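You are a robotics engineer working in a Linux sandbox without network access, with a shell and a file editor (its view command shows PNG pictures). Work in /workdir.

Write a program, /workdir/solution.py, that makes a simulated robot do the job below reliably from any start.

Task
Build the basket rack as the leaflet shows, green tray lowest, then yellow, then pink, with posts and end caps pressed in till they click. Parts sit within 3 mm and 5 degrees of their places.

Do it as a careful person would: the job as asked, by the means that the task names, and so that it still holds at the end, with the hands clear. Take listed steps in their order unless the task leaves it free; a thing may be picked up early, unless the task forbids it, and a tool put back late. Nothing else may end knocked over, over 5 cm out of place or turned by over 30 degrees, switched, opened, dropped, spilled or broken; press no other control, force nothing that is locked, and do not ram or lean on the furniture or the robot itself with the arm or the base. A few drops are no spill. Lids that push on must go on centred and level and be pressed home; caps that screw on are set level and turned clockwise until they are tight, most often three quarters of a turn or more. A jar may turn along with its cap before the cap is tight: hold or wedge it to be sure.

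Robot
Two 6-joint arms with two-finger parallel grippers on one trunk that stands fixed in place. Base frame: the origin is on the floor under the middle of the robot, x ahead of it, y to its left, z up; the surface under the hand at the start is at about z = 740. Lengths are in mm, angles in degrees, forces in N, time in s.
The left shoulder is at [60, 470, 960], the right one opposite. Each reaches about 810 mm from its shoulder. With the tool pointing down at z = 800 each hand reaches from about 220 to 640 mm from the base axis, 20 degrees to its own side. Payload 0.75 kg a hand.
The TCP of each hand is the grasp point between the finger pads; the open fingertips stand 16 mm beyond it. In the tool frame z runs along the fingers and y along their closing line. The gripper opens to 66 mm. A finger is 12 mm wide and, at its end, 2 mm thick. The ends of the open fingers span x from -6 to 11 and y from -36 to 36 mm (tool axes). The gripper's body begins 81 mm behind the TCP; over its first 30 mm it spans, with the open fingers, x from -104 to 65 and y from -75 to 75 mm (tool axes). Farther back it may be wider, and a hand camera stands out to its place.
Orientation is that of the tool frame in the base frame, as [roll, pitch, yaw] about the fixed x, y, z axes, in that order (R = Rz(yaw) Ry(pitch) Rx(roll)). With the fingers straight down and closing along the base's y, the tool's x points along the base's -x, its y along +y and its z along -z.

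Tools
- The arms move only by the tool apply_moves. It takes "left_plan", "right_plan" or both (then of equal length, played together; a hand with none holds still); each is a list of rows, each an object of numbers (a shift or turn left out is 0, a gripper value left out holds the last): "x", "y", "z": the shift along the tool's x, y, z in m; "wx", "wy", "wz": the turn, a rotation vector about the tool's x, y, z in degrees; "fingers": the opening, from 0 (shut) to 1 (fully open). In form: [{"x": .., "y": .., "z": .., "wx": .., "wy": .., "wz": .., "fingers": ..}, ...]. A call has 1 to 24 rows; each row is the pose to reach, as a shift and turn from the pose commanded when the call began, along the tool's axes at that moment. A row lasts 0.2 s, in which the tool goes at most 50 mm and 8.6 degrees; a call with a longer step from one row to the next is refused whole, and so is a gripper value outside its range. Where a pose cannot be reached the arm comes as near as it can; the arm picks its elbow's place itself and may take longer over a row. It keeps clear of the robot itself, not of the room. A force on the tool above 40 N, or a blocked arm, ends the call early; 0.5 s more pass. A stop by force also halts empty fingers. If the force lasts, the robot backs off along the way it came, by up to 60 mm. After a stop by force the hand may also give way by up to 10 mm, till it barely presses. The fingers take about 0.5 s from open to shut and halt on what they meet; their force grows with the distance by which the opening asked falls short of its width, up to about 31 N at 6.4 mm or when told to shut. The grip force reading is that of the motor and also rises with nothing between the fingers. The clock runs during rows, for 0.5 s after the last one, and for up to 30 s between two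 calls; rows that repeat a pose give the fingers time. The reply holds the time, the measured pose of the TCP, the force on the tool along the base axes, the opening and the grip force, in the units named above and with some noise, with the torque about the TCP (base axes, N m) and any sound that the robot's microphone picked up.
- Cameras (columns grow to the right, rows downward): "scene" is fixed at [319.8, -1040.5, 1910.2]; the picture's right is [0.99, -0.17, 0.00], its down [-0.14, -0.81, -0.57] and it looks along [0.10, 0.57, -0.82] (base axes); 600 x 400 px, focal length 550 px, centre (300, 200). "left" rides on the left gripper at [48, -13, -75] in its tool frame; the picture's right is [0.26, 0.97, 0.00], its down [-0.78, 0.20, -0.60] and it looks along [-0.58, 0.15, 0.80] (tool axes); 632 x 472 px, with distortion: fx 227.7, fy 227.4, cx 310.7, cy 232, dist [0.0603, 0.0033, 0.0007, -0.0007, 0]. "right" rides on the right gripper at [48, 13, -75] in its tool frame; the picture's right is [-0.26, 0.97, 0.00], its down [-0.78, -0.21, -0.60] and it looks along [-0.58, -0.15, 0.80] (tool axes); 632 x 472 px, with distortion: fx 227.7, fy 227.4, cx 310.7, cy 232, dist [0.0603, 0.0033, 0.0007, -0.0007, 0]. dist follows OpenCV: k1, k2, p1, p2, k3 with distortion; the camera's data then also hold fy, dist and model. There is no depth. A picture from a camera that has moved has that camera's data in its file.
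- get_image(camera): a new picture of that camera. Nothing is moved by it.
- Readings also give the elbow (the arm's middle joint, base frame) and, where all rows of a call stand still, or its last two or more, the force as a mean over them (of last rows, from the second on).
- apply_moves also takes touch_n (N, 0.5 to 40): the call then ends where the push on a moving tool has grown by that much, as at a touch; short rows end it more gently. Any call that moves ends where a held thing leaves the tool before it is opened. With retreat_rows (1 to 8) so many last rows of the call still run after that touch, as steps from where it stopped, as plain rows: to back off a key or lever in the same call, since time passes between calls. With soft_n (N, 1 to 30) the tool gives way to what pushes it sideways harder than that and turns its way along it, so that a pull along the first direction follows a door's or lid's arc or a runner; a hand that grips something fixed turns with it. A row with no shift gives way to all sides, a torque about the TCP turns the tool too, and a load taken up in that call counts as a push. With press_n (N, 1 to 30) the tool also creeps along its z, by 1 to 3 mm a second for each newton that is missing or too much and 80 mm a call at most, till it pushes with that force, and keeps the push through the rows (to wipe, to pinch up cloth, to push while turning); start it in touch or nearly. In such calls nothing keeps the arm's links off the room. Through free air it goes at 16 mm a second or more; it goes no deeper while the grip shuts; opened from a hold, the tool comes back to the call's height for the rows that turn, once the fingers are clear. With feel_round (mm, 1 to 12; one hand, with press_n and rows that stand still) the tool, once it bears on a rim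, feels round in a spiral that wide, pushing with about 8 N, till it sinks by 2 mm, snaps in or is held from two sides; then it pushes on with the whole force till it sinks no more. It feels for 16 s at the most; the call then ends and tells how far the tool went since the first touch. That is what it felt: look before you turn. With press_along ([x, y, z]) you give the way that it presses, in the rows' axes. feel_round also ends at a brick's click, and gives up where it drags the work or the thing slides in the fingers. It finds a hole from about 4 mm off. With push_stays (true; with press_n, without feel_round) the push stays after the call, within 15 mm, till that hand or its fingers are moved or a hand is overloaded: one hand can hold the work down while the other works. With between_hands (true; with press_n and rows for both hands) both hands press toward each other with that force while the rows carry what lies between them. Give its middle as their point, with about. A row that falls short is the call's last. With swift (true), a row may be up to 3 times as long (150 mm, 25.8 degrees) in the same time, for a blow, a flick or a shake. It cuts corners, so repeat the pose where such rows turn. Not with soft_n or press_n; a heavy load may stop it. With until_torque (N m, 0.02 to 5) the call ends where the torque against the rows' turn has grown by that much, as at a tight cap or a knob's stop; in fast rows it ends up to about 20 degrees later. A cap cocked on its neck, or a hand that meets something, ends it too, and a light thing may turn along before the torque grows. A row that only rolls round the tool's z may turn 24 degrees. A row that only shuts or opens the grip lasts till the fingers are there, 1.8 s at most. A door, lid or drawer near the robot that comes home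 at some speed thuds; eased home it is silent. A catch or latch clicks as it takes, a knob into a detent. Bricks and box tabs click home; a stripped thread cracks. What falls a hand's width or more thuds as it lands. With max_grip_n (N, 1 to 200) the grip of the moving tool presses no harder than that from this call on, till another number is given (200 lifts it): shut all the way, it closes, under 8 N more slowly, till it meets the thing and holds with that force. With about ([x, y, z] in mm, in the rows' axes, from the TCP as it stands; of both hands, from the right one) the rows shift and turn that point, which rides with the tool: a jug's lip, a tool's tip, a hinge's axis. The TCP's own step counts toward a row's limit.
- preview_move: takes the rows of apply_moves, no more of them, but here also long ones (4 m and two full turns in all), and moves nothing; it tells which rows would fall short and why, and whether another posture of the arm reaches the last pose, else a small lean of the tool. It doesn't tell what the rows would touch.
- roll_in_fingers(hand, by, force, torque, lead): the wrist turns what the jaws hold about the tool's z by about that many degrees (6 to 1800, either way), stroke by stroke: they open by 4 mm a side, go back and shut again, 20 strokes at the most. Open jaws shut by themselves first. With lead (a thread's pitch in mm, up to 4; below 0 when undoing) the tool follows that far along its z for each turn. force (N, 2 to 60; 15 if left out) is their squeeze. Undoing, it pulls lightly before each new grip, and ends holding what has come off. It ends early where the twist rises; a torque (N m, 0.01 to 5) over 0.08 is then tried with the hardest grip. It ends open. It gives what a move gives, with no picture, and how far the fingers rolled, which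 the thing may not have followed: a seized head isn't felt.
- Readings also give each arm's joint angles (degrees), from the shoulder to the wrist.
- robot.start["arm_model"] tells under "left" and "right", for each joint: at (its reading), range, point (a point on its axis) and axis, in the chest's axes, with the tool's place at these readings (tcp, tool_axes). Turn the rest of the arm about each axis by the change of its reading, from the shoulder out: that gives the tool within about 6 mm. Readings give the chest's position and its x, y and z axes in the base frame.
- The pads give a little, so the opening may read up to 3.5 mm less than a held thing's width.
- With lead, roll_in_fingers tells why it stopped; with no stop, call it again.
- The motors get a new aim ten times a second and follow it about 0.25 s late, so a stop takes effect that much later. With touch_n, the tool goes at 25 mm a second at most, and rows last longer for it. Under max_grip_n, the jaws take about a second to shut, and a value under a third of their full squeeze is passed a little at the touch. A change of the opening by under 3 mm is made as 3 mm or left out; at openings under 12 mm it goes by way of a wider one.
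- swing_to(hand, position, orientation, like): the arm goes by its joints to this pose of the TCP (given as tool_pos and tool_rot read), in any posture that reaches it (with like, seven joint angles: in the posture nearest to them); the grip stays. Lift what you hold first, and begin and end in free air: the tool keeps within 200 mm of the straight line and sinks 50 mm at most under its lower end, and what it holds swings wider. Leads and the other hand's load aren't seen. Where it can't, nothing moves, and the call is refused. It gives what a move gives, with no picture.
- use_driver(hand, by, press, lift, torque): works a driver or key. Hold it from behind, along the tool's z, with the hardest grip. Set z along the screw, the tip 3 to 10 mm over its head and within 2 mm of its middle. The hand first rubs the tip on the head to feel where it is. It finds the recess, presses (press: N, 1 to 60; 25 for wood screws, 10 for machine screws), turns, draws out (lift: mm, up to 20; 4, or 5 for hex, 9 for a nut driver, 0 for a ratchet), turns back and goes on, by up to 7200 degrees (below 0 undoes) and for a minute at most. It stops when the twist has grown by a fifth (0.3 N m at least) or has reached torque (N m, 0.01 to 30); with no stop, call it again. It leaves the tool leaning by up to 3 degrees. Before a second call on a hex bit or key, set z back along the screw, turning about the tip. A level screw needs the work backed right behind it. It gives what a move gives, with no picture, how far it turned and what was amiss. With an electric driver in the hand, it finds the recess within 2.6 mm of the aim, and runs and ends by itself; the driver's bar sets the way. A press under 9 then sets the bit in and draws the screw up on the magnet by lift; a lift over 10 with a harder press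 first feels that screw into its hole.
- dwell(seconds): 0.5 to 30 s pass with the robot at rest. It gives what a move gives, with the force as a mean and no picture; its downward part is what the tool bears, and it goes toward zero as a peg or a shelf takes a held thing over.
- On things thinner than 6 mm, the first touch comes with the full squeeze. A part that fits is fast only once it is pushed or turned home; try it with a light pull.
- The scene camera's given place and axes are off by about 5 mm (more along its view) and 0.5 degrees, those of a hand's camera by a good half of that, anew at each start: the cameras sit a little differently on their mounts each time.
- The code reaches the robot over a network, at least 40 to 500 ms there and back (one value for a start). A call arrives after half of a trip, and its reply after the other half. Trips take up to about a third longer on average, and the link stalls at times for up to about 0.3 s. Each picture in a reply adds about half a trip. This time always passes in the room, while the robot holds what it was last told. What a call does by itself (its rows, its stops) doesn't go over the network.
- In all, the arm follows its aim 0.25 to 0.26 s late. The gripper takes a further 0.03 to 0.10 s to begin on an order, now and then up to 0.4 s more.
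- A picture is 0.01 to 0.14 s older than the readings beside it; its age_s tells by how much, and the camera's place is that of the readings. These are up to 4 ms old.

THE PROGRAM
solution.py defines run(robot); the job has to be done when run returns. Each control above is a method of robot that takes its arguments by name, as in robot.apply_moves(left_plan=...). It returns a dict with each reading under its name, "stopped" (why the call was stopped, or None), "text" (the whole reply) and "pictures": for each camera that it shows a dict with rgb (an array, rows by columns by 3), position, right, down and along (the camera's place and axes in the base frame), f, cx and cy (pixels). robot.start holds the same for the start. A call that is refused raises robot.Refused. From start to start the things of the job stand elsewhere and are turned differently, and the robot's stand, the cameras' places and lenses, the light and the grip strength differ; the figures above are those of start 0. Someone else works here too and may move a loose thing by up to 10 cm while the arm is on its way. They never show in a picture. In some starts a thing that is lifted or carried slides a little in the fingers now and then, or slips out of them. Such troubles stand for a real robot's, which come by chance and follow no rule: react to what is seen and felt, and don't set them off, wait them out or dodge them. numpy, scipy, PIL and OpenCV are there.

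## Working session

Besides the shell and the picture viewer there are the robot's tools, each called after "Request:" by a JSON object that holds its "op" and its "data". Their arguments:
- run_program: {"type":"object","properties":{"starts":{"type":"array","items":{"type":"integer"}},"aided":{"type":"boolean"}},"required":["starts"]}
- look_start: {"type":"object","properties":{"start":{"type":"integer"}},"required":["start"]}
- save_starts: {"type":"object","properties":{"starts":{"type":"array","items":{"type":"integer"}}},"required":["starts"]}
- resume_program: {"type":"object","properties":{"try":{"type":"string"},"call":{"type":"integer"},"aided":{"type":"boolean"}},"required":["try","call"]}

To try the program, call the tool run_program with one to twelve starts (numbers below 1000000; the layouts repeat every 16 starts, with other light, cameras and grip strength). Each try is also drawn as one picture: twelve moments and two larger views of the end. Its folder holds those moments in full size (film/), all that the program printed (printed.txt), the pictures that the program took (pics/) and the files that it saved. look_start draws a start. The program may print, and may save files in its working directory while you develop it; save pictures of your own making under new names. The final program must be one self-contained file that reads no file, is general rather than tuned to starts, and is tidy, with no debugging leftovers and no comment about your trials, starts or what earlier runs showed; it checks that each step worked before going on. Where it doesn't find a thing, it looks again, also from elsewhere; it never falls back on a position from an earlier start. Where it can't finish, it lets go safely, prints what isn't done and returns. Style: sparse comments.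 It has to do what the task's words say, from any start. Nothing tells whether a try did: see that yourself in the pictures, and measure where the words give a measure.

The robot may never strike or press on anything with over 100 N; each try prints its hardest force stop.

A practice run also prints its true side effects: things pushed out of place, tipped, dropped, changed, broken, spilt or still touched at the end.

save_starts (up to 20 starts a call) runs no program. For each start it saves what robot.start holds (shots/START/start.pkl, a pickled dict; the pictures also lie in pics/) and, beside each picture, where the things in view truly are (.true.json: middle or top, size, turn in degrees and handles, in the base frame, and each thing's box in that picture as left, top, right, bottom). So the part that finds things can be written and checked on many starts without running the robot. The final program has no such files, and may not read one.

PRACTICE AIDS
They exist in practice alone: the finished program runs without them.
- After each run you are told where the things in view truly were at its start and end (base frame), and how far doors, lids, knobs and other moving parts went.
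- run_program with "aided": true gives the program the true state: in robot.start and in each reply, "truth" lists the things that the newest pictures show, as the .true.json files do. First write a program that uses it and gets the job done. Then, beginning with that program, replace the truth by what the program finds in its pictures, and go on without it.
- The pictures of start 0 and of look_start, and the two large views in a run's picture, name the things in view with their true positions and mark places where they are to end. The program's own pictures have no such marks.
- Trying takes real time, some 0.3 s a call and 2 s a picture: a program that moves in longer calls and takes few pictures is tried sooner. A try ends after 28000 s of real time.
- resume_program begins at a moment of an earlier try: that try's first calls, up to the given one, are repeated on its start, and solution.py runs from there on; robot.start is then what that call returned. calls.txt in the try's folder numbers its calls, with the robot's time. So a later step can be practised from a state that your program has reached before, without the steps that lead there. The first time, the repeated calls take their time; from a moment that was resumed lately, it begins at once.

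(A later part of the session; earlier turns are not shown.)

```bash
cd /workdir && cat dev/find.py dev/rev.py dev/dbg.py dev/mk.sh dev/mko.sh dev/sum.sh dev/ed.py dev/u7.py
```

```text
'# Maps of the table'
MAPX,MAPY=np.meshgrid(np.arange(200,1000,2.),np.arange(-880,560,2.),indexing='ij')
def top_map(views,z,names,X=MAPX,Y=MAPY,behind_trays=False):
    """The named colours as the views show them on the plane at height z, and how well each cell was seen."""
    S=0; W=0; P=np.stack([X,Y,0*X+z],-1).astype(np.float32); ch=[KINDS.index(n) for n in names]
    for v in views:
        d=P-v.p.astype(np.float32); c=d@v.R.astype(np.float32); u=v.pix(c).astype(np.float32); r=np.linalg.norm(d,axis=2)
        shown=v.open*(v.kinds[...,:3].max(2)<128) if behind_trays else v.open
        w=cv2.remap(shown,u[...,0],u[...,1],cv2.INTER_NEAREST)*(c[...,2]>30)*ramp(-d[...,2]/r,.4,.8)*(200/r)**2
        S=S+cv2.remap(np.ascontiguousarray(v.kinds[...,ch]),u[...,0],u[...,1],cv2.INTER_LINEAR).reshape(*X.shape,-1)*w[...,None]/255; W=W+w
    return np.moveaxis(S/(W[...,None]+.02),-1,0).astype(np.float32),W

def box(a,b,du=0): return lambda u,v:(abs(u-du)<=a)&(abs(v)<=b)
def disc(r): return lambda u,v:np.hypot(u,v)<=r
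def match(M,inner,outer,size,angles=(0,),against=1,step=2):
    """How well a shape fits at each cell of a map, and at which turn."""
    X,Y=np.meshgrid(*[np.arange(-(size//step),size//step+1)*step]*2,indexing='ij'); S=[]
    for t in np.radians(angles):
        u,v=X*np.cos(t)+Y*np.sin(t),Y*np.cos(t)-X*np.sin(t); i=inner(u,v); o=outer(u,v)&~i
        S.append(cv2.filter2D(M,-1,(i/i.sum()-against*o/o.sum()).astype(np.float32),borderType=cv2.BORDER_CONSTANT))
    return np.max(S,0),np.asarray(angles)[np.argmax(S,0)]
def peak(S,A,X,Y):
    k=np.unravel_index(S.argmax(),S.shape); return S[k],np.array([X[k],Y[k],A[k]],float)
def rough_tray(views,colour,z=TABLE):
    X,Y=MAPX[::2,::2],MAPY[::2,::2]; M=top_map(views,z+18,[colour],X,Y)[0][0]
    return peak(*match(M,box(138,86),box(156,104),190,np.arange(0,180,4),.7,4),X,Y)
def furniture(views):
    """The table's near, right and left edges, the leaflet's foot and the two holders."""
    wood,white=top_map(views,TABLE+2,['wood','white'])[0]; x,y=MAPX[:,0],MAPY[0]
    step=lambda f:np.convolve(f,np.r_[np.ones(10),-np.ones(10)],'same')[10:-10]
    near=x[10:][step(wood[x<450][:,abs(y+150)<400].mean(1)).argmax()]; s=step(wood[(x>near+10)&(x<near+150)].mean(0)); y=y[10:-10]
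    edges=near,y[y<-500][s[y<-500].argmax()],y[y>200][s[y>200].argmin()]
    white=white*(MAPX>near+200)
    score,leaflet=peak(*match(white[::2,::2],box(6,210,6),box(14,222,-2),226,np.arange(-40,41,2),1,4),MAPX[::2,::2],MAPY[::2,::2])
    tan=top_map(views,TABLE+24,['tan'])[0][0]*(MAPX>near)*(MAPY>edges[1])*(MAPY<edges[2]); holders=[]
    bar=lambda u,v:box(100,17)(u,v)&(np.hypot(u%55-27.5,v)>12)
    S,A=match(tan,bar,box(110,27),116,np.arange(80,101,1))
    for _ in range(2):
        s,t=peak(S,A,MAPX,MAPY); holders.append(t); S[box(215,60)(*local(t,MAPX,MAPY))]=0
    return edges,leaflet if score>.4 else None,holders
def seen_in(views,c,n=5):
    """The views that show a point best."""
    out=[]
    for v in views:
        d=(c-v.p)@v.R; u=np.round(v.pix(d)).astype(int)
        if d[2]>30 and ((u>12)&(u<v.size-12)).all() and v.open[u[1],u[0]]: out.append((np.linalg.norm(d)**2/(v.p[2]-c[2]+1e-6),len(out),v))
    return [v for d,_,v in sorted(out) if d>0][:n]
class Part:
    """A post or a cap; good tells how well its pose fits the pictures."""
    def __init__(s,kind,o,a,good=1,vague=False):
        s.kind,s.good,s.vague=kind,good,vague; s.o,s.a=np.array(o,float),unit(a); s.shape,s.long=(POST,85.1) if kind=='post' else (CAP,21.)
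    @property
    def c(s): return s.o+s.a*s.long/2
    def refit(s,views,sig=(3,3,1),tilt=3,reach=(6,4,3,2),floor=0):
        V=seen_in(views,s.c+s.a*s.long*.3*(s.a[2]>.7))
        if not V: return Part(s.kind,s.o,s.a,0)
        if s.kind=='post' and s.a[2]>.7: floor=s.o[2]+28
        f=fit_round(s.shape,s.o,s.a,[(v,v.p,v.R) for v in V],sig,tilt,s.long/2,reach,floor)
        return Part(s.kind,f['o'],f['a'],f['good'])
    def settle(s,views,wide=False,trust=0):
        """The best fit of a lying post, either way round, from starts along and beside it."""
        along,beside=((0,7,-7,14,-14),(0,9,-9)) if wide else ((0,7,-7),(0,))
        starts=[s.a*d+np.cross(s.a,UP)*e for d in along for e in beside]
        return max((Part(s.kind,p.o+d,p.a).refit(views,(3,3,1.5),3+3*wide) for p in (s,s.turned()) for d in starts),key=lambda p:p.good+trust*(p.a@s.a>0))
    def tumble(s,views,trust=0):
        """The best fit of a cap among all the ways in which it can rest."""
        away=unit((s.c-views[-1].p)*[1,1,0]); axes=[UP,-UP]+[Rz(az)@Ry(-22*(az%30>0))[:,0] for az in range(0,360,15)]
        rough=[Part('cap',s.c+away*d-a*10.5,a).refit(views,(3,3,1.5),8,(6,4,3)) for a in axes for d in (0,4,-4)]
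        fits=[p.refit(views,(1,1,1),8,(3,2,2)) for p in sorted(rough,key=lambda p:-p.good)[:12]]
        return max([s]+fits,key=lambda p:p.good+trust*(p.a@s.a>.9)+.03*(p is s)).level()
    def level(s):
        a=UP*np.sign(s.a[2])
        return Part('cap',s.c-a*s.long/2,a,s.good) if s.kind=='cap' and abs(s.a[2])>.85 else s
    def turned(s): return Part(s.kind,s.o+s.a*s.long,-s.a,s.good)
    def covers(s,X,Y,r):
        t=np.clip((X-s.c[0])*s.a[0]+(Y-s.c[1])*s.a[1],-s.long/2+6,s.long/2-6); return np.hypot(X-s.c[0]-t*s.a[0],Y-s.c[1]-t*s.a[1])<r
def best_fit(starts,views,enough=.75):
    """The best of the fits from these starts; the first is taken if it is good enough."""
    first=starts[0].refit(views,(3,3,1.5),3)
    if first.good>enough: return first
    return max([first]+[p.refit(views,(4,4,4),10).refit(views,(2,2,2),5,(3,2)) for p in starts[1:]],key=lambda p:p.good-.05*(p is not first))
def find_parts(views,free,upright,z,tumbled):
    """Posts and caps on a floor at height z; if tumbled, also in the poses that a fall leaves them in."""
    i,j=np.nonzero(free); part=np.s_[max(0,i.min()-30):i.max()+30,max(0,j.min()-30):j.max()+30]; X,Y,free,upright=(M[part] for M in (MAPX,MAPY,free,upright)); parts=[]
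    pale=top_map(views,z+87,['pale'],X,Y)[0][0]; low=top_map(views,z+60,['pale'],X,Y)[0][0]
    S,A=match(pale,disc(9),lambda u,v:(np.hypot(u,v)>13)&disc(19)(u,v),20,against=.7); S*=free*upright*ramp(cv2.blur(low,(5,5)),.15,.4)
    while S.max()>.55:
        s,t=peak(S,A,X,Y); S[np.hypot(X-t[0],Y-t[1])<18]=0; p=Part('post',[t[0],t[1],z+3],UP).refit(views,(3,3,2),1)
        if s+p.good>1.25 and p.good>.45: parts.append(p)
    if tumbled:
        for view in views:
            for p in parts: view.hide(p.shape,p.o,p.a)
    white=top_map(views,z+11,['white'],X,Y,tumbled and z==TABLE)[0][0]
    S,A=match(white,box(41,8),lambda u,v:box(50,17)(u,v)&~box(44,12)(u,v),54,np.arange(0,180,5),.6); S*=free
    while S.max()>.5-.15*tumbled:
        s,t=peak(S,A,X,Y); S[np.hypot(X-t[0],Y-t[1])<12]=0
        if white[box(41,8)(*local(t,X,Y))].mean()<.7-.2*tumbled: continue
        axes=[Rz(t[2])@Ry(slope)[:,0] for slope in (0,14,-14,28,-28)[:5 if tumbled else 1]]
        p=best_fit([Part('post',np.r_[t[:2],z+10.5+40*abs(a[2])]-42.5*a,a) for a in axes],views)
        p=p.settle(views)
        if p.good>.3+.1*tumbled: parts.append(p); white[p.covers(X,Y,13)]=0; S[p.covers(X,Y,17)]=0
    S,A=match(white,disc(9),lambda u,v:(np.hypot(u,v)>14)&disc(20)(u,v),20); S*=free
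    while S.max()>.5:
        s,t=peak(S,A,X,Y); S[np.hypot(X-t[0],Y-t[1])<18]=0
        p=Part('cap',[t[0],t[1],z],UP).refit(views,(3,3,1.5),3)
        if tumbled: p=p.tumble(views,.05)
        if s+p.good>1.1 and p.good>.5*tumbled: parts.append(p)
    return parts
'# Posts and caps, from their outlines'
'# A shape is one or two convex profiles of (height, radius). Its origin is the middle of its spigot\'s end.'
SPIGOT=7.25; STUB=[(0,0),(0,7),(1.7,8.2),(SPIGOT,8.2),(SPIGOT,0)]
POST=[[(SPIGOT,0),(SPIGOT,10.45),(85.1,10.45),(85.1,0)],STUB]
CAP=[[(SPIGOT,0),(SPIGOT,11),(15,11),(18,9.5),(20.2,6),(21,0)],STUB]
RING=[[(0,0),(0,8.85),(.02,8.85),(.02,0)]]
TINT=np.array([[.58,.58,.58],[1.4,-1.4,0],[.8,.8,-1.6]],np.float32)
def contour(profile,o,a,eye,step=1.5):
    """Points on the silhouette of a convex body of revolution, with their outward normals."""
    height=(eye-o)@a; e1=eye-o-height*a; rho=max(np.linalg.norm(e1),1e-6); e1=e1/rho; e2=np.cross(a,e1)
    P=np.array(profile,float); D=np.diff(P,axis=0); rows=[]
    phi=np.arccos(np.clip((D[:,0]*P[:-1,1]-D[:,1]*(P[:-1,0]-height))/(np.maximum(D[:,0],1e-9)*rho),-1,1))
    for k in range(len(D)):
        if 0<phi[k]<np.pi:
            n=int(np.ceil(np.hypot(*D[k])/step)); rows+=[(*(P[k]+(i+.5)/n*D[k]),phi[k],*D[k],0) for i in range(n)]
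        if k+1<len(D):
            arc=phi[k+1]-phi[k]; n=int(np.ceil(abs(arc)*P[k+1,1]/step*1.5))
            rows+=[(*P[k+1],phi[k]+arc*(i+.5)/n,0,0,1) for i in range(n)]
    z,r,turn,dz,dr,rim=np.vstack([rows,np.array(rows)*[1,1,-1,1,1,1]]).T[...,None]; out=np.cos(turn)*e1+np.sin(turn)*e2
    X=o+z*a+r*out; m=np.cross(X-eye,dz*a+dr*out+rim*np.cross(a,out)); m/=np.linalg.norm(m,axis=1)[:,None]
    return X,m*np.sign(((X-X.mean(0))*m).sum(1))[:,None]
def outline(shape,o,a,eye):
    C=[contour(profile,o,a,eye) for profile in shape]
    if len(C)==1: return C[0]
    keep=[((C[i][0]-eye)@C[1-i][1].T).max(1)>.25 for i in (0,1)]
    return [np.vstack([c[i][k] for c,k in zip(C,keep)]) for i in (0,1)]
def edges(v,pc,Rc,X,m,reach):
    """For each outline point: its pixel, the pixels to the nearest edge along its normal, that edge's weight, and pixels per mm."""
    if not hasattr(v,'tint'): v.tint=cv2.GaussianBlur(v.rgb.astype(np.float32),(0,0),.5)@TINT.T
    u=v.pix((X-pc)@Rc); n=v.pix((X+.1*m-pc)@Rc)-u; scale=np.linalg.norm(n,axis=1)*10+1e-9; n/=scale[:,None]/10
    t=np.arange(-reach-1,reach+1.01,.5); strip=0
    for beside in (-1,0,1):
        at=((u+beside*n[:,::-1]*[1,-1])[:,None]+t[:,None]*n[:,None]).astype(np.float32)
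        strip=strip+cv2.remap(v.tint,at[...,0],at[...,1],cv2.INTER_CUBIC,borderMode=cv2.BORDER_REPLICATE)/3
    g=np.linalg.norm(strip[:,2:]-strip[:,:-2],axis=2); t=t[1:-1]; mid=g[:,1:-1]
    score=np.where((mid>=g[:,:-2])&(mid>g[:,2:]),np.minimum(mid,40)**.7,0)*np.exp(-.5*(t[1:-1]/(.8*reach))**2)
    j=score.argmax(1)+1; before,top,after=(g[np.arange(len(j)),j+e] for e in (-1,0,1))
    d=t[j]+.25*np.clip((before-after)/np.minimum(before-2*top+after,-1e-6),-1,1)
    return u,d,ramp(top,3,15)*(score.max(1)>0)*((X-pc)@Rc[:,2]>15),scale
def fit_round(shape,o,a,cams,sig,tilt,pivot=0,reach=(8,5,3,2,2),floor=-np.inf,bias=.1):
    """Fits a shape's outline above floor to the edges in the pictures; sig and tilt tell how well its pose is known. good is the share of the outline that matches, ends the same for its two ends."""
    c0=o+pivot*a; a0=a; B=np.array(basis(a0)); x=np.zeros(6); prior=np.diag(1/np.r_[sig,np.radians([tilt,tilt]),bias]**2)
    for span in reach:
        c=c0+x[:3]; rows=[]
        for v,pc,Rc in cams:
            X,m=outline(shape,c-pivot*a,a,pc); u,d,w,scale=edges(v,pc,Rc,X,m,span); u=np.round(u).astype(int).clip(0,v.size-1)
            seen=(v.open[u[:,1],u[:,0]]>0)&(X[:,2]>floor)&((u>3)&(u<v.size-4)).all(1)
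            rows.append(np.c_[np.c_[m,np.cross(X-c,m)@B.T]*scale[:,None],np.ones(len(d)),d-x[5],w,abs(m@a)][seen])
        rows=np.vstack(rows); J=rows[:,:6]; miss,weight,endwise=rows[:,6:].T; dx=np.zeros(6)
        for width in np.geomspace(span/2,max(.35,span/8),5):
            w=weight/(1+((miss-J@dx)/width)**2)**2; dx=np.linalg.solve(J.T@(J*w[:,None])+prior,J.T@(w*miss)-prior@x)
        x+=dx; a=Rotation.from_rotvec(x[3:5]@B).apply(a0)
    hit=weight*(np.abs(miss-J@dx)<.8); ends=hit[endwise>.35]
    return dict(o=c0+x[:3]-pivot*a,a=a,good=hit.sum()/(len(hit)+1),ends=ends.sum()/(len(ends)+1),n=len(hit))

import pickle,time,traceback
LOG=[]; BOT=[None]; STATES=[]; NF=[0]; VERB=0; MAXF=10; CALLS=[]; VIEWS=[]; MOVES=[]; JOB=[None]
def note(*a):
    np.set_printoptions(precision=1,suppress=True,linewidth=250)
    l=' '.join(str(x) for x in a); l=' '.join(l.split()).replace('[ ','[').replace(' ]',']')
    LOG.append(f"{len(CALLS)}/{len(VIEWS)} {l}")
    if VERB or l.startswith(('FAULT','END')): _print(LOG[-1][:120])
Arm.force=property(lambda s:np.array(s.b.last[s.h+'_force']))
Part.__repr__=lambda s:f'{s.kind}{s.c.round().astype(int)}{s.a.round(2).tolist()}:{s.good:.2f}'
def describe(m):
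    if m[0]=='take_tray': note('== tray',m[1],m[2].h,'drag'*m[3].drag,m[3].pivot,m[4][0])
    elif m[0] in ('nudge','shove'): note('== nudge',m[1].h,m[2],m[3][2],m[3][3]-m[3][2],m[4][:,2])
    else: note('==',m[0],m[1].h,m[2].kind,m[2].c,m[2].a,{k:m[3][k] for k in ('lean','flip','along','deep','w','aside')},m[4] if m[0]=='fetch' else m[4].h)
def state(s):
    P=lambda p:p and (p.kind,p.o,p.a)
    return dict(calls=len(CALLS),trays=dict(s.trays),loose=[P(p) for p in s.loose],held=P(s.held),seated=set(s.seated),top=s.top,holders=s.holders,leaflet=s.leaflet,edges=s.edges,site=s.site,
                busy=s.busy.h,parked=[a.h for a in s.parked],arms={a.h:(a.x,a.wood,a.qc) for a in s.arms},bias={a.h:a.bias for a in s.arms},focus=s.focus)
class Done(BaseException): pass
def restore(s,d):
    for k in ('trays','seated','top','holders','leaflet','edges','site','focus'): setattr(s,k,d[k])
    s.loose=[Part(*p) for p in d['loose']]; s.held=d['held'] and Part(*d['held']); s.busy=s.bot.arm[d['busy']]; s.parked={s.bot.arm[h] for h in d['parked']}
    for a in s.arms: a.x,a.wood,a.qc=d['arms'][a.h]; a.bias=d.get('bias',{}).get(a.h,a.bias)
def wrap(cls,name):
    def deco(f):
        old=getattr(cls,name); setattr(cls,name,lambda s,*a,**k:f(old,s,*a,**k))
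    return deco
_print=print
def print(text,*a,**k):
    if a or k or not JOB[0]: return _print(text,*a,**k)
    if not text.startswith('Trouble'): return note('END',text)
    note('FAULT',text[9:]); NF[0]+=1; t=traceback.format_exc()
    if 'ValueError' in t: note('FAULT',t[-300:]); LOG.append(t)
    if NF[0]>=MAXF: raise Done()
cv2.setNumThreads(1)
def pack(v): return v if isinstance(v,dict) else {k:(cv2.imencode('.png',x)[1] if k=='rgb' else x) for k,x in v.__dict__.items() if k not in ('tint','kinds','open')}
@wrap(Job,'step')
def _(old,s): STATES.append(state(s)); open('notes.txt','w').write('\n'.join(LOG)+'\n'); return old(s)
@wrap(Job,'next_move')
def _(old,s):
    m=old(s); m and JOB[0] and describe(m); return m
@wrap(Bot,'call')
def _(old,s,name,**kw):
    r=old(s,name,**kw)
    for l in r['text'].split('\n') if 'left_tool_pos' in r else []:
        if not l.startswith(('left','right','chest','time_s','stops so')): note('  TEXT',l[:110])
    CALLS.append((name,kw,{k:v for k,v in r.items() if k!='pictures'})); return r
@wrap(Arm,'look')
def _(old,s):
    v=old(s); VIEWS.append(v)
    if len(VIEWS)>20: VIEWS[:-1]=[pack(t) for t in VIEWS[:-1]]
    return v
@wrap(Arm,'follow')
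def _(old,s,Q,fingers=None,free=True):
    p0=s.pose()[0]; q0=s.q; c0=s.qc.copy(); b=s.bias.copy(); old(s,Q,fingers,free)
    MOVES.append(dict(h=s.h,call=len(CALLS),free=free,bias=b,p0=p0,p=fkx(s.h,Q[-1],s.x)[0],p1=s.pose()[0],q0=q0,c0=c0,q1=s.q,c1=s.qc.copy(),qt=Q[-1]))
DROP=0; DROPT=0; DICE=np.random.default_rng(int(time.time())); PLAN={}
@wrap(Arm,'send')
def _(old,s,qs,fingers=None):
    j=JOB[0]; thing=j and (j.held or (j.carried and not j.carried[1].drag and j.carried[1]))
    if thing and j.busy is s and s.width>3:
        if id(thing) not in PLAN: PLAN[id(thing)]=[thing,s.b.last['time_s']+DICE.uniform(2,12 if j.held else 7) if DICE.random()<(DROP if j.held else DROPT) else 1e9]
        if s.b.last['time_s']+len(qs)*.2>PLAN[id(thing)][1]:
            PLAN[id(thing)][1]=1e9; k=int(DICE.integers(len(qs)))+1; old(s,qs[:k]); old(s,qs[k-1:k]*2,.6 if j.held else 1); j.held=None; j.focus=s.pose()[0]; j.carried and j.bot.last.__setitem__(s.h+'_gripper_width',0)
            note('== DROP',s.pose()[0]); raise Fault('test drop')
    return old(s,qs,fingers)
INTRAY=0; DROPS=[0]; WEAK=0; ASKEW=0
@wrap(Job,'insert')
def _(old,s,arm,k,R):
    key=(s.top,k)
    if key not in PLAN and DICE.random()<INTRAY:
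        PLAN[key]=1; H=s.socket(k); p,A=s.trays[COLOURS[s.top]]; c=p+A@(SOCKETS[k]*[DICE.uniform(.55,.8),DICE.uniform(.3,.6),1])
        arm.line(H+UP*30-R@s.held.o,R); arm.line(c+UP*30-R@s.held.o,R); R=R@rv([0,DICE.choice([0,-14,-14]),0]); arm.line(c-R@s.held.o,R); arm.grip(40); s.held=None; s.focus=c
        note('== DROP',c); raise Fault('test drop')
    H=old(s,arm,k,R)
    if key not in PLAN and DICE.random()<ASKEW:
        PLAN[key]=1; p,R=arm.pose(); d=unit(R[:,2]*[1,1,0])*DICE.choice([-1,1]); arm.line(p+UP*10,R,step=4); arm.line(p+UP*10+d*5,R,step=4); arm.line(p+UP*1+d*5,R,step=2,free=False); note('== ASKEW')
    return H
@wrap(Job,'press')
def _(old,s,arm,most,sink): return old(s,arm,8 if most==28 and DICE.random()<WEAK else most,sink)
@wrap(Job,'build')
def _(old,s):
    JOB[0]=s
    try: old(s)
    except Done: pass
_run=run
def run(robot):
    try: _run(robot)
    finally:
        job=JOB[0]; note('END faults',NF[0],'cpu',round(time.process_time())); open('notes.txt','w').write('\n'.join(LOG)+'\n')
        pickle.dump(STATES+[state(job)],open('states.pkl','wb')); pickle.dump(MOVES,open('moves.pkl','wb')); pickle.dump((CALLS,[pack(v) for v in VIEWS],{a.h:a.x for a in job.arms}),open('log.pkl','wb'))
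#!/bin/bash
# mk.sh ['python overrides'] [RUN STATE_INDEX]
cd /workdir; cat dev/{base,kin,vis,grid,rev,core,find,plan,world,job,dbg}.py > solution.py; echo "$1" >> solution.py
if [ -n "$2" ]; then python3 - "$2" "$3" <<'Q'
import pickle,glob,sys,base64
d=pickle.load(open(glob.glob(f'/workdir/runs/{sys.argv[1]}*/states.pkl')[0],'rb'))[int(sys.argv[2])]
open('/workdir/solution.py','a').write(f"STATE={base64.b64encode(pickle.dumps(d))!r}\n"); print('resume at call',d['calls'])
Q
fi
python3 -m py_compile solution.py
#!/bin/bash
# offline build only: dev/lib/solution.py
cd /workdir; cat dev/{base,kin,vis,grid,rev,core,find,plan,world,job,dbg}.py > dev/lib/solution.py; python3 -m py_compile dev/lib/solution.py
#!/bin/bash
# sum.sh RUN : short digest of notes
for d in /workdir/runs/$1*; do echo "# $(basename $d)"; grep -E "==|FAULT|END|TEXT|stands|touch|poor" $d/notes.txt | grep -v "heard: snap" | sed -E "s/\{'lean': ([0-9]+), 'flip': ([0-9]), 'along': ([0-9.]+).*\}/L\1 f\2 a\3/; s/\.[0-9]+//g" | cut -c1-${2:-90}; done
def sub(f,a,b,n=1):
    f=f'/workdir/dev/{f}.py'; s=open(f).read(); assert a in s,(f,a); open(f,'w').write(s.replace(a,b,n))
def cut(f,a,z,b):
    "replace from a up to (not including) z"
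    f=f'/workdir/dev/{f}.py'; s=open(f).read(); i=s.index(a); j=s.index(z,i+1) if z else len(s); open(f,'w').write(s[:i]+b+s[j:])
import sys,re; sys.path.insert(0,'/workdir/dev')
from off import *
def rescans(run,first,count):
    L=[l for l in open(f'/workdir/runs/{run}/notes.txt').read().split('\n') if ' rescan ' in l]
    L=[l for l in L if int(l.split('/')[0])>first][:count]
    for l in L:
        call,n=map(int,l.split()[0].split('/')); c=np.array(re.findall(r'[-\d.]+',l[l.index('['):l.index(']')]),float); m=int(l.split()[-1])
        j=load(run,call); j.held=None; j.bot.snaps=len(j.seated); V=[view(j,n-i) for i in range(m)][::-1]
        j.update_trays(V); j.update_parts(V,c); print(run,call,n,c,[p for p in j.loose if j.part_gap(j.rack,p)<5])
if __name__=='__main__':
    for run,first in (('042_start2',154),('042_start5',87),('042_start5',281),('042_start11',130),('042_start11',470),('042_start11',603),('042_start13',433),('042_start13',628)): rescans(run,first,2)
```

```bash
cd /workdir && grep -h "stands" runs/04[0-3]*/notes.txt | cut -c1-110; echo; grep -l "stands" runs/*/notes.txt | head -40; echo; grep -h "stands" runs/0[23]*/notes.txt | cut -c1-110 | head -40; echo; grep -h " socket " runs/04[0-3]*/notes.txt | awk '{print $4,$5}' | sort -n | tail -40 | tr '\n' ';'
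```

```text
112/35 stands [-0.1 0.1 -6.2] [-0.1 -0.2] 0.25
466/132 stands [-0. 0.1 -4.8] [-0.2 0.2] 0.94
402/120 stands [0.3 0.2 -6.2] [-0.3 0.2] 0.8
202/51 stands held post [0.2 -0.7 -5.5] [-2.5 -2.7] 0.62 0.27
357/95 stands held post [0.3 -0.4 -6.] [0.5 -0.4] 0.84 0.95
360/96 stands post [0.3 0.1 -5.6] [0.6 -0.8] 0.82 0.63
397/102 stands held post [0.3 -0.5 -5.6] [0.4 0.3] 0.94 0.86
400/103 stands post [0.2 -0.3 -5.9] [0.2 0.2] 0.88 0.68
103/35 stands held post [0.7 -0.2 -5.4] [1.1 0.9] 0.89 0.96
106/36 stands post [0.3 -0.1 -5.3] [0.6 0.7] 0.89 0.89
147/42 stands held post [0. -0.2 -5.4] [0.8 -0.2] 0.88 0.73
150/43 stands post [-0. -0. -6.7] [0.9 -0.6] 0.81 0.67
306/80 stands held post [0.8 0.7 -5.6] [-0.3 1.3] 0.4 0.33
358/92 stands held post [-0.7 0.5 -5.8] [-1.3 -1.6] 0.66 0.25
361/93 stands post [0. 0.4 -5.5] [2.2 0.2] 0.22 0.17
504/148 stands held post [0.7 -0. -5.6] [-0.2 -0.5] 0.9 0.84
507/149 stands post [0.6 -0.1 -5.7] [-0.3 0.2] 0.9 0.87
523/150 stands post [0.6 -0.1 -5.5] [-0.2 0.4] 0.91 0.9
112/36 stands held post [-0.1 -0.5 -5.7] [0. -0.] 0.83 0.93
115/37 stands post [0. -0.6 -6.] [-0.6 0.1] 0.9 0.75
223/58 stands held post [0.3 -0.4 -6.4] [1.5 -0.] 0.63 0.71
226/59 stands post [0.3 -0.2 -5.] [-0.7 -0.3] 0.85 0.9
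412/105 stands held post [-0.4 -1.1 -6.1] [1.8 1.2] 0.67 0.14
440/112 stands held post [-0. -0.4 -5.9] [2. -0.6] 0.37 0.08
126/36 stands held post [-0.4 0.8 -6.] [-1.7 -0.] 0.84 0.01
267/74 stands held post [-0.5 -0.7 -5.9] [-0.3 -0.] 0.95 0.8
270/75 stands post [-0. -0.3 -6.7] [-1.1 -0.4] 0.97 0.88
313/81 stands held post [0.3 -0.5 -5.7] [1.3 -0.5] 0.85 0.79
316/82 stands post [0. -0.1 -6.5] [-0.2 0.] 0.89 0.79

runs/023_start5/notes.txt
runs/024_start5/notes.txt
runs/025_start4/notes.txt
runs/025_start6/notes.txt
runs/031_start17/notes.txt
runs/031_start18/notes.txt
runs/031_start20/notes.txt
runs/032_start19/notes.txt
runs/032_start22/notes.txt
runs/042_start13/notes.txt
runs/042_start2/notes.txt
runs/043_start11/notes.txt
runs/043_start13/notes.txt
runs/043_start2/notes.txt
runs/043_start5/notes.txt

130/35 stands [0.2 -0.1 -5.3] [-1.2 -0.1] 0.94
119/34 stands [-0.7 1.4 -5.2] [-2.3 -0.2] 0.85
387/97 stands [-1.4 0.2 -7.3] [-0.5 -1.4] 0.88
407/98 stands [-1.7 0.3 -7.2] [-0.6 -1.4] 0.91
426/99 stands [-1.8 0.6 -7.3] [0.2 1.6] 0.9
465/119 stands [-0.5 1.7 -6.4] [0.6 0.4] 0.91
483/120 stands [-0.3 1.2 -6.4] [0.5 0.4] 0.93
503/121 stands [-0.3 1.3 -6.3] [0.6 0.4] 0.89
669/155 stands [0.2 0. -5.2] [1.2 0.1] 0.86
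679/156 stands [0.2 0.2 -5.5] [0.6 0.6] 0.87
689/157 stands [0.2 0.1 -5.5] [1. -0.4] 0.84
99/31 stands [0.1 0.6 -5.3] [-1.5 0.6] 0.77
153/39 stands [0.1 0.3 -5.9] [-1.8 -0.4] 0.92
171/40 stands [0.2 0.6 -6.] [-1.6 -0.4] 0.9
213/46 stands [-0.6 0.2 -5.6] [-1.1 -1.9] 0.72
251/52 stands [0.9 -0.2 -6.7] [0.1 -0.2] 0.81
328/71 stands [0.5 0.1 -5.8] [0.1 0.1] 0.97
369/77 stands [-0.2 0.4 -6.5] [-0. 0.2] 0.83
411/83 stands [-0.1 0.2 -5.6] [0.3 1.] 0.77
451/89 stands [0.2 0.1 -6.] [0.3 -0.6] 0.95
116/36 stands [0.2 -0. -5.7] [1.4 -0.2] 0.87
159/42 stands [0.3 1.2 -7.] [1.7 -0.5] 0.8
200/48 stands [-0.1 0.1 -5.3] [-1.2 -0.3] 0.91
240/54 stands [0.6 0.3 -5.9] [-0.2 -0.9] 0.88
316/74 stands [0.1 0.1 -6.3] [0.2 0.2] 0.91
359/80 stands [0.4 0.3 -6.3] [0.3 -0.2] 0.87
400/86 stands [0.3 -0.6 -5.9] [0.7 0.5] 0.88
466/96 stands [-0.1 0. -4.6] [-0.1 0.3] 0.91
605/127 stands [0.9 -0.8 -5.2] [3.1 -2.6] 0.77
647/133 stands [-0.2 -0.4 -5.5] [-1. -0.7] 0.81
832/171 stands [0.2 -0.2 -6.] [-0.1 -1.3] 0.87
875/177 stands [0.1 0.4 -5.1] [-0.3 0.7] 0.83
120/39 stands [-0.2 0.1 -6.] [-0.7 -0.2] 0.81
169/46 stands [0.3 0.5 -5.6] [-0.5 -0.] 0.82
220/56 stands [0. -0. -6.1] [-0.6 -1.4] 0.82
259/62 stands [-0.3 0.3 -6.5] [0.3 0.3] 0.85
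352/88 stands [0. 0.1 -6.5] [0.5 0.] 0.95
413/99 stands [0.1 0.3 -6.4] [1.9 0.4] 0.88
455/105 stands [-0.2 -0.1 -5.9] [0.1 1.] 0.77
497/111 stands [-0. 0.7 -4.8] [-0.3 0.1] 0.88

0.44 0.71;0.45 0.0;0.45 0.0;0.45 0.74;0.46 0.0;0.46 0.0;0.46 0.55;0.46 0.71;0.47 0.0;0.47 0.0;0.47 0.0;0.48 0.0;0.49 0.73;0.49 0.74;0.5 0.6;0.5 0.75;0.51 0.65;0.52 0.0;0.52 0.6;0.52 0.73;0.52 0.95;0.53 0.7;0.53 0.75;0.54 0.0;0.54 0.72;0.55 0.0;0.55 0.62;0.55 0.74;0.56 0.0;0.56 0.71;0.56 0.72;0.56 0.75;0.57 0.0;0.57 0.0;0.57 0.74;0.57 0.75;0.57 0.77;0.58 0.0;0.62 0.0;0.67 0.0;
```

```bash
cd /workdir && cat dev/core.py dev/off.py
```

```text
'# Moving the arms'
MOUNT={'right':(np.array([48.,13,-74]),rv([-25.68,-33.37,100.8])),'left':(np.array([48.2,-12.8,-74.6]),rv([-31.16,-23.98,72.47]))}
'# Spread of the calibrated errors: joint zeros (6), camera place and turn (6), base place and tilt (5), link lengths (2), bending (2).'
PRIOR=np.array([1.5,.7,.7,3,3,2, 2.5,2.5,2.5, .3,.3,.3, 6,6,3, .3,.3, 1.5,1, .1,.1])
STIFF=np.array([210,210,220,60,70,40.]); PLAY=np.array([.07,.07,.15,.2,.2,.25])
def grav(q):
    """The torques of the arm's own weight on its joints, in N m."""
    angles=np.radians([q[1]+A1,q[1]+q[2],q[3],q[4]]); s,c=np.sin(angles),np.cos(angles)
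    elbow=3.76*s[1]+.63*(s[1]*c[3]+c[1]*c[2]*s[3])
    return np.array([0,6.47*s[0]+elbow,elbow,-.63*s[1]*s[2]*s[3],.63*(s[1]*c[2]*c[3]+c[1]*s[3]),0])
def fkx(h,q,x):
    """Where the tool truly is at the joint readings q, given the calibrated errors."""
    g=grav(q); q=q+x[:6]; q[1:3]+=x[19:21]*(g[1:3]-[8,3.5])
    A=rv([x[15],x[16],0])@Rz(q[0]); e=SH[h]+x[12:15]+A@Ry(q[1]+A1)[:,2]*(L1+x[17]); B=A@Ry(q[1]+q[2]); w=e+B[:,2]*(L2+x[18])
    R=B@Rz(q[3])@Ry(q[4])@Rz(q[5]); return w+R[:,2]*L3,R
def within(q,m=3): return bool((q>LO+m).all() and (q<HI-m).all())
def strain(q):
    """Cost of a posture that is near the end of the reach, a straight wrist or a joint's end."""
    span=np.sqrt(L1**2+L2**2+2*L1*L2*np.cos(np.radians(q[2]-A1))); up=lambda x,a,b:min(1,max(0,(x-a)/(b-a)))
    return 3*up(span,555,596)**2+3*up(q[4],38,11)**2+up(abs(q[3]),80,170)+up(abs(q[5]),120,170)+up(q[2],120,155)
def joint_step(h,q,dp,dR,damping=1e-5):
    A=jac(h,q)*np.array([1,1,1,.2,.2,.2])[:,None]
    return np.linalg.solve(A.T@A+damping*np.eye(6),A.T@np.r_[np.degrees(dp/1000),.2*to_rv(dR)])
def sag(q):
    """How far the soft joints droop under the arm's weight, and how far friction holds them back."""
    g=grav(q); return g*[0,.16,.135,.8,.6,0],np.array([.2,.098*abs(g[1])+.02,.42,.22,.04,.33])
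class Arm:
    """One arm, commanded by its joints. It keeps its last command and its calibrated errors."""
    def __init__(s,bot,h):
        s.b=bot; s.h=h; s.x=np.zeros(len(PRIOR)); s.wood=None; s.bias=np.zeros(6); s.gain=.3; s.mishaps=[]; s.qc=s.q-sag(s.q)[0]
    @property
    def q(s):
        """The joints' readings, refined by the finer reading of the tool's pose."""
        r=s.b.last; q=joints(r,s.h); p,R=fk(s.h,q)
        return q+joint_step(s.h,q,r[s.h+'_tool_pos']-p,rpy(r[s.h+'_tool_rot'])@R.T,1e-3)
    @property
    def width(s): return s.b.last[s.h+'_gripper_width']
    def regret(s,p,R):
        """Cost of a pose like those at which something has gone wrong."""
        return sum(1.5*(np.trace(R.T@Rf)>2.75)+.4 for pf,Rf in s.mishaps if np.linalg.norm(p-pf)<35)
    def pose(s): return fkx(s.h,s.q,s.x)
    def eye(s,x=None):
        x=s.x if x is None else x; CP,CR=MOUNT[s.h]; return CP+x[6:9],rv(x[9:12])@CR
    def place(s,v,x=None):
        """Sets the true poses of the tool and the camera for a picture."""
        x=s.x if x is None else x; CP,CR=MOUNT[s.h]; p0,R0=fk(s.h,v.q); p1,R1=fkx(s.h,v.q,x); read=v.R0@CR.T
        p,R=v.p0-read@CP+p1-p0,R1@R0.T@read; pc,Rc=s.eye(x); v.tool=p,R; v.p,v.R=p+R@pc,R@Rc
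    def look(s): return View(s.b.call('get_image',camera=s.h)['pictures'][s.h],s)
    def solve(s,p,R):
        """Joint readings for a true pose, to about 2 mm, or None where the arm works badly."""
        p=p-s.x[12:15]; w=p-R[:,2]*L3-SH[s.h]
        if not 200**2<w@w<REACH**2: return None
        q=ik(s.h,p,R)-s.x[:6]
        if within(q,6) and q[2]<155 and min(q[4],q[4]+s.x[4])>11 and q[4]<(100 if abs(q[5])>110 else 118): return q
    def trace(s,poses,step=15):
        """Joint readings along straight lines through the poses."""
        Q=[s.solve(*poses[0])]
        for (p0,R0),(p1,R1) in zip(poses,poses[1:]):
            w=to_rv(R0.T@R1); n=int(max(np.linalg.norm(p1-p0)/step,np.linalg.norm(w)*3/step))+1
            for i in range(1,n+1):
                q=s.solve(p0+(p1-p0)*i/n,R0@rv(w*i/n))
                if q is None or Q[-1] is None or np.abs(q-Q[-1]).max()>25: return None
                Q.append(q)
        return Q
    def exact(s,p,R,q,n=4):
        for _ in range(n):
            p1,R1=fkx(s.h,q,s.x); q=q+joint_step(s.h,q,p-p1,R@R1.T)
        return q
    def send(s,qs,fingers=None):
        h=s.h; fine=[]; q0=s.qc
        for q in qs:
            step=np.abs([jac(h,q0+(q-q0)*t)@(q-q0) for t in (0,.25,.5,.75,1)]).reshape(5,2,3)
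            n=int(max(np.abs(q-q0).max()/10,*np.linalg.norm(step,axis=2).max(0)/[2.3,7.5]))+1
            fine+=[q0+(q-q0)*(i+1)/n for i in range(n)]; q0=q
        if not all(within(q,0) for q in fine): raise Fault('a joint would pass its end')
        for k in range(0,len(fine),24):
            p0,R0=fk(h,s.qc); rows=[]
            for q in fine[k:k+24]:
                p,R=fk(h,q); row=dict(zip(('x','y','z','wx','wy','wz'),map(float,np.r_[R0.T@(p-p0)/1000,to_rv(R0.T@R)])))
                if fingers is not None: row['fingers']=float(fingers)
                rows.append(row)
            r=s.b.call('apply_moves',**{h+'_plan':rows}); s.qc=q
            if r['stopped'] or 'out of reach' in r['text']:
                s.resync(); raise Fault(r['stopped'] or 'out of reach')
    def resync(s):
        """After a stop, gives the arm a known command where it stands."""
        s.qc=s.q; qc=s.q-sag(s.q)[0]; p,R=fk(s.h,qc); like=np.insert(qc*SG[s.h],2,0)
        with suppress(Fault):
            r=s.b.call('swing_to',hand=s.h,position=p.tolist(),orientation=to_rpy(R).tolist(),like=like.tolist())
            s.qc=s.q if r['stopped'] else qc
    def follow(s,Q,fingers=None,free=True):
        """Moves the joints, making up for their sag and friction; in free air it learns from what is left."""
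        anchor=s.q; aims=[]
        for q in Q:
            anchor=np.clip(anchor,q-PLAY,q+PLAY); droop,friction=sag(q); aims.append(q-droop-s.bias+friction*(q-anchor)/PLAY)
        s.send(aims+aims[-1:],fingers)
        if free: s.bias=np.clip(s.bias+s.gain*np.clip(s.q-Q[-1],-.7,.7),-1,1); s.gain=max(.2,s.gain/(1+s.gain))
    def path(s,poses,step=15,fingers=None,free=True):
        q=s.q; Q=[]
        for (p0,R0),(p1,R1) in zip([s.pose()]+poses,poses):
            w=to_rv(R0.T@R1); n=int(max(np.linalg.norm(p1-p0)/step,np.linalg.norm(w)/min(5,step/4)))+1
            for i in range(1,n+1):
                goal=p0+(p1-p0)*i/n; before,q=q,s.exact(goal,R0@rv(w*i/n),q); Q.append(q)
                if np.linalg.norm(fkx(s.h,q,s.x)[0]-goal)>1 or np.abs(q-before).max()>40: raise Fault('the way is out of reach')
        s.follow(Q,fingers,free)
    def line(s,p,R=None,step=15,fingers=None,free=True): s.path([(p,s.pose()[1] if R is None else R)],step,fingers,free)
    def nominal(s,q): p,R=fk(s.h,q+s.x[:6]); return p+s.x[12:15],R
    def servo(s,p,R,tol=1.2,n=4,step=15,fingers=None):
        for _ in range(n):
            s.line(p,R,step,fingers); e=s.pose()[0]-p
            if (np.abs(e)<tol).all(): break
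        return e
    def lean(s,forces,q0):
        """Pushes with these forces in turn, on top of the command q0."""
        give=np.degrees(jac(s.h,s.q)[:3]/STIFF); s.send([q0+np.dot(f,give) for f in forces])
    def grip(s,mm): s.follow([s.q]*2,min(1,mm/66),False)
class Bot:
    """The link to the robot. It keeps the latest readings and counts the clicks that hold."""
    def __init__(s,robot):
        s.r=robot; s.last=robot.start; s.snaps=0
        s.arm={h:Arm(s,h) for h in ('left','right')}
    def call(s,name,**arguments):
        try: r=getattr(s.r,name)(**arguments)
        except s.r.Refused as why: raise Fault(f'refused: {why}') from why
        if 'left_tool_pos' in r:
            s.last=r; s.snaps+=sum(line.count('snap')-line.count('pop') for line in r['text'].splitlines() if line.startswith('heard'))
        return r
    def calibrate(s,obs,trays):
        """Fits both arms' errors and the trays' plan poses to sightings: view, tray number, camera pose in that tray's frame."""
        n=len(PRIOR); arms=list(s.arm.values()); x=np.r_[arms[0].x,arms[1].x,np.ravel(trays)]
        def misfit(x):
            for v in {id(o[0]):o[0] for o in obs}.values():
                i=arms.index(s.arm[v.hand]); arms[i].place(v,x[i*n:i*n+n])
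            E=[]
            for v,k,pc,Rc in obs:
                t=x[2*n+3*k:][:3]; T=Rz(t[2]); E.append(np.r_[v.p-T@pc-[t[0],t[1],TABLE],4*to_rv(v.R@(T@Rc).T)])
            return np.array(E)
        P=np.diag(np.r_[.3/PRIOR,.3/PRIOR,np.full(3*len(trays),1e-3)]); x0=np.r_[np.zeros(2*n),np.ravel(trays)]
        for scale in (40,10,3,1.2):
            E=misfit(x); J=np.stack([(misfit(x+.01*e)-E)/.01 for e in np.eye(len(x))],-1); dx=0*x
            for _ in range(6):
                w=1/(1+(np.linalg.norm(E+J@dx,axis=1)/scale)**2)
                A=np.vstack([(J*w[:,None,None]).reshape(-1,len(x)),P]); dx=-np.linalg.lstsq(A,np.r_[(E*w[:,None]).ravel(),P@(x-x0)],rcond=None)[0]
            x=x+dx
        arms[0].x,arms[1].x=x[:n],x[n:2*n]
        note('misfit',len(obs),np.sort(np.linalg.norm(misfit(x),axis=1))[-4:]); return x[2*n:].reshape(-1,3)
import sys,glob,pickle,numpy as np,cv2
sys.path.insert(0,'/workdir/dev/lib'); import solution as S; from solution import *
np.set_printoptions(precision=1,suppress=True,linewidth=200)
class Fake:
    class Refused(Exception): pass
def load(run,call=None,idx=None):
    "Job in the state of the last checkpoint at or before call, readings of that call"
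    d=glob.glob(f'/workdir/runs/{run}')[0]; ST=pickle.load(open(d+'/states.pkl','rb')); L,D,X=pickle.load(open(d+'/log.pkl','rb'))
    st=ST[idx] if idx is not None else [t for t in ST if t['calls']<=call][-1]; call=call or st['calls']
    r=Fake(); r.start=[l[2] for l in L[:call] if l and 'left_tool_pos' in l[2]][-1]
    j=Job(r); restore(j,st); j.D=D; j.L=L; S.BOT[0]=j.bot; return j
def view(j,n):
    v=View.__new__(View); v.__dict__.update(j.D[n-1]); v.rgb=cv2.imdecode(v.rgb,1)
    if 'size' not in v.__dict__: v.size=np.array([v.w,v.h]); v.K=v.K-[[0,0,.5],[0,0,.5],[0,0,0]]
    v.kinds=kinds(v,j.bot.arm[v.hand].wood); v.open=v.past_fingers(); return v
```

```bash
cd /workdir && grep -nE "==|FAULT|END|parts|rescan" runs/043_start13/notes.txt | cut -c1-130 | tail -60; sed -n 1,48p dev/vis.py
```

```text
232:407/112 parts 2 4
233:418/115 rescan [598.8 181. 740.] 3
234:418/115 parts 2 4
235:418/115 rescan [818. -112. 740.] 0
236:418/115 rescan [818. 127. 740.] 0
237:425/118 rescan [638. -351. 740.] 3
239:425/118 parts 2 4
240:432/121 rescan [638. 366. 740.] 3
241:432/121 parts 2 4
242:439/124 rescan [448. -351. 740.] 3
244:439/124 parts 1 4
245:446/127 rescan [448. 366. 740.] 3
246:446/127 parts 1 4
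247:453/130 rescan [818. -351. 784.1] 3
249:453/130 parts 1 4
250:460/133 rescan [818. 366. 740.] 3
251:460/133 parts 1 4
252:467/136 rescan [638. -590. 740.] 3
254:467/136 parts 1 4
255:473/139 rescan [448. -590. 740.] 3
256:473/139 parts 1 4
257:479/142 rescan [818. -590. 783.8] 3
258:479/142 parts 1 4
259:479/142 == fetch right post [449.7 -106.7 750.9] [1. -0.2 0.] {'lean': 90, 'flip': 1, 'along': 30, 'deep': 8.5, 'w': 34, 'asid
282:546/153 rescan [600.8 -2.6 894.3] 3
285:546/153 parts 0 4
286:550/155 rescan [736.5 -86.5 740.] 2
287:550/155 parts 0 4
288:558/158 rescan [466.5 -88.6 740.] 3
291:558/158 parts 1 4
292:563/160 rescan [735.2 83.5 740.] 2
293:563/160 parts 1 4
294:570/163 rescan [465.2 81.4 740.] 3
296:570/163 parts 1 4
297:576/166 rescan [602.2 -187.6 740.] 3
299:576/166 parts 1 4
300:587/169 rescan [599.5 182.4 740.] 3
301:587/169 parts 1 4
302:587/169 rescan [818. -112. 740.] 0
303:587/169 rescan [818. 127. 740.] 0
304:594/172 rescan [638. -351. 740.] 3
306:594/172 parts 1 4
307:601/175 rescan [638. 366. 740.] 3
308:601/175 parts 1 4
309:610/178 rescan [448. -351. 740.] 3
311:610/178 parts 0 4
312:616/181 rescan [448. 366. 740.] 3
313:616/181 parts 0 4
314:623/184 rescan [818. -351. 783.9] 3
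316:623/184 parts 0 4
317:630/187 rescan [818. 366. 740.] 3
318:630/187 parts 0 4
319:637/190 rescan [638. -590. 740.] 3
321:637/190 parts 0 4
322:643/193 rescan [448. -590. 740.] 3
323:643/193 parts 0 4
324:649/196 rescan [818. -590. 783.9] 3
325:649/196 parts 0 4
326:650/196 END Not done: the yellow tray lacks 2 of its posts; the pink tray is not on the rack; the pink tray lacks 4 of its end
327:650/196 END faults 3 cpu 137
'# Pictures'
FINGER=np.array([[x,y,z] for z,x0,x1,t in ((18.5,-3,9,3),(0,-8,12,11),(-20,-16,19,19),(-40,-23,24,24),(-55,-29,28,27),(-68,-29,28,27)) for x in (x0,x1) for y in (-1,t)],float)
KINDS=('green','yellow','pink','white','pale','tan','wood')
class View:
    """A hand camera's picture. p and R are the camera's calibrated pose; open marks the unhidden pixels."""
    def __init__(s,pic,arm):
        s.rgb=np.asarray(pic['rgb']); s.size=np.array(s.rgb.shape[1::-1])
        s.K=np.array([[pic['f'],0,pic['cx']-.5],[0,pic.get('fy',pic['f']),pic['cy']-.5],[0,0,1.]])
        s.dist=np.array(pic.get('dist',np.zeros(5)),float)
        U,_,V=np.linalg.svd(np.column_stack([pic['right'],pic['down'],pic['along']]))
        s.p0,s.R0=np.array(pic['position'],float),U@V; s.q,s.hand,s.width=arm.q,arm.h,arm.width; arm.place(s)
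        s.kinds=None if arm.wood is None else kinds(s,arm.wood); s.open=s.past_fingers()
    def past_fingers(s):
        mask=np.ones(s.rgb.shape[:2],np.uint8); p,R=s.tool
        for sign in (1,-1):
            u=s.proj(((FINGER+[0,s.width/2,0])*[1,sign,1])@R.T+p).clip(-3000,3000)
            cv2.fillConvexPoly(mask,cv2.convexHull(u.astype(np.int32)),0)
        return mask
    def hide(s,shape,o,a):
        """Leaves a round part out of what the picture is used for."""
        P=outline(shape,o,a,s.p)[0]; P=P[(P-s.p)@s.R[:,2]>10]
        if len(P)>2:
            hull=cv2.convexHull(s.proj(P).clip(-3000,3000).round().astype(np.int32))
            cv2.fillConvexPoly(s.open,hull,0); cv2.polylines(s.open,[hull],True,0,4)
    def shows(s,kind): return (s.kinds[...,KINDS.index(kind)]>128)&(s.open>0)
    def rays(s,px):
        n=cv2.undistortPointsIter(np.asarray(px,float).reshape(-1,1,2),s.K,s.dist,None,None,(3,30,1e-9)).reshape(-1,2)
        return np.column_stack([n,np.ones(len(n))])
    def pix(s,c):
        """Pixels of points given in the camera's axes."""
        z=np.maximum(c[...,2],1e-3); x=np.clip(c[...,0]/z,-3,3); y=np.clip(c[...,1]/z,-3,3); r=x*x+y*y
        k1,k2,p1,p2,k3=s.dist; g=1+r*(k1+r*(k2+r*k3))
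        return np.stack([s.K[0,0]*(x*g+2*p1*x*y+p2*(r+2*x*x))+s.K[0,2], s.K[1,1]*(y*g+p1*(r+2*y*y)+2*p2*x*y)+s.K[1,2]],-1)
    def proj(s,P): return s.pix((P-s.p)@s.R)
def tones(rgb):
    L=np.log(rgb.astype(np.float32)+4); return np.stack([L[...,0]-L[...,1],L[...,1]-L[...,2],L[...,1]],-1)
def wood_tone(views):
    """The table's colour in one camera, which serves as its white balance."""
    T=np.vstack([tones(v.rgb[::4,::4])[v.open[::4,::4]>0] for v in views]); t=np.array([.24,.36,4.8])
    for r in (.16,.1,.06): t=np.median(T[(np.hypot(*(T[:,:2]-t[:2]).T)<r)&(T[:,2]>4.2)],0)
    return t.astype(np.float32)
def kinds(v,wood):
    """How well each pixel matches each of KINDS, from 0 to 255."""
    red,green,light=np.moveaxis(tones(cv2.GaussianBlur(v.rgb,(0,0),.7))-wood,-1,0); lit=ramp(light,-1.1,-.8); gold=green-.7*red; mild=ramp(red,-.42,-.34)*lit
    pale=ramp(red,-.07,-.13)*ramp(green,.04,-.03)*mild
    match=dict(green=ramp(red,-.35,-.48)*lit,yellow=ramp(red,-.02,-.08)*ramp(gold,.16,.22)*mild,pink=ramp(red,-.08,0)*ramp(green,-.15,-.25)*lit,
       white=pale*ramp(green,-.04,-.12)*ramp(light,-.05,.25),pale=pale,tan=ramp(gold,.02,.08)*ramp(gold,.28,.2)*ramp(red,-.22,-.17)*ramp(light,-.1,.15),wood=ramp(red,-.13,-.07)*ramp(abs(green),.18,.12)*lit)
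    return (np.stack([match[kind] for kind in KINDS],-1)*255).astype(np.uint8)
```

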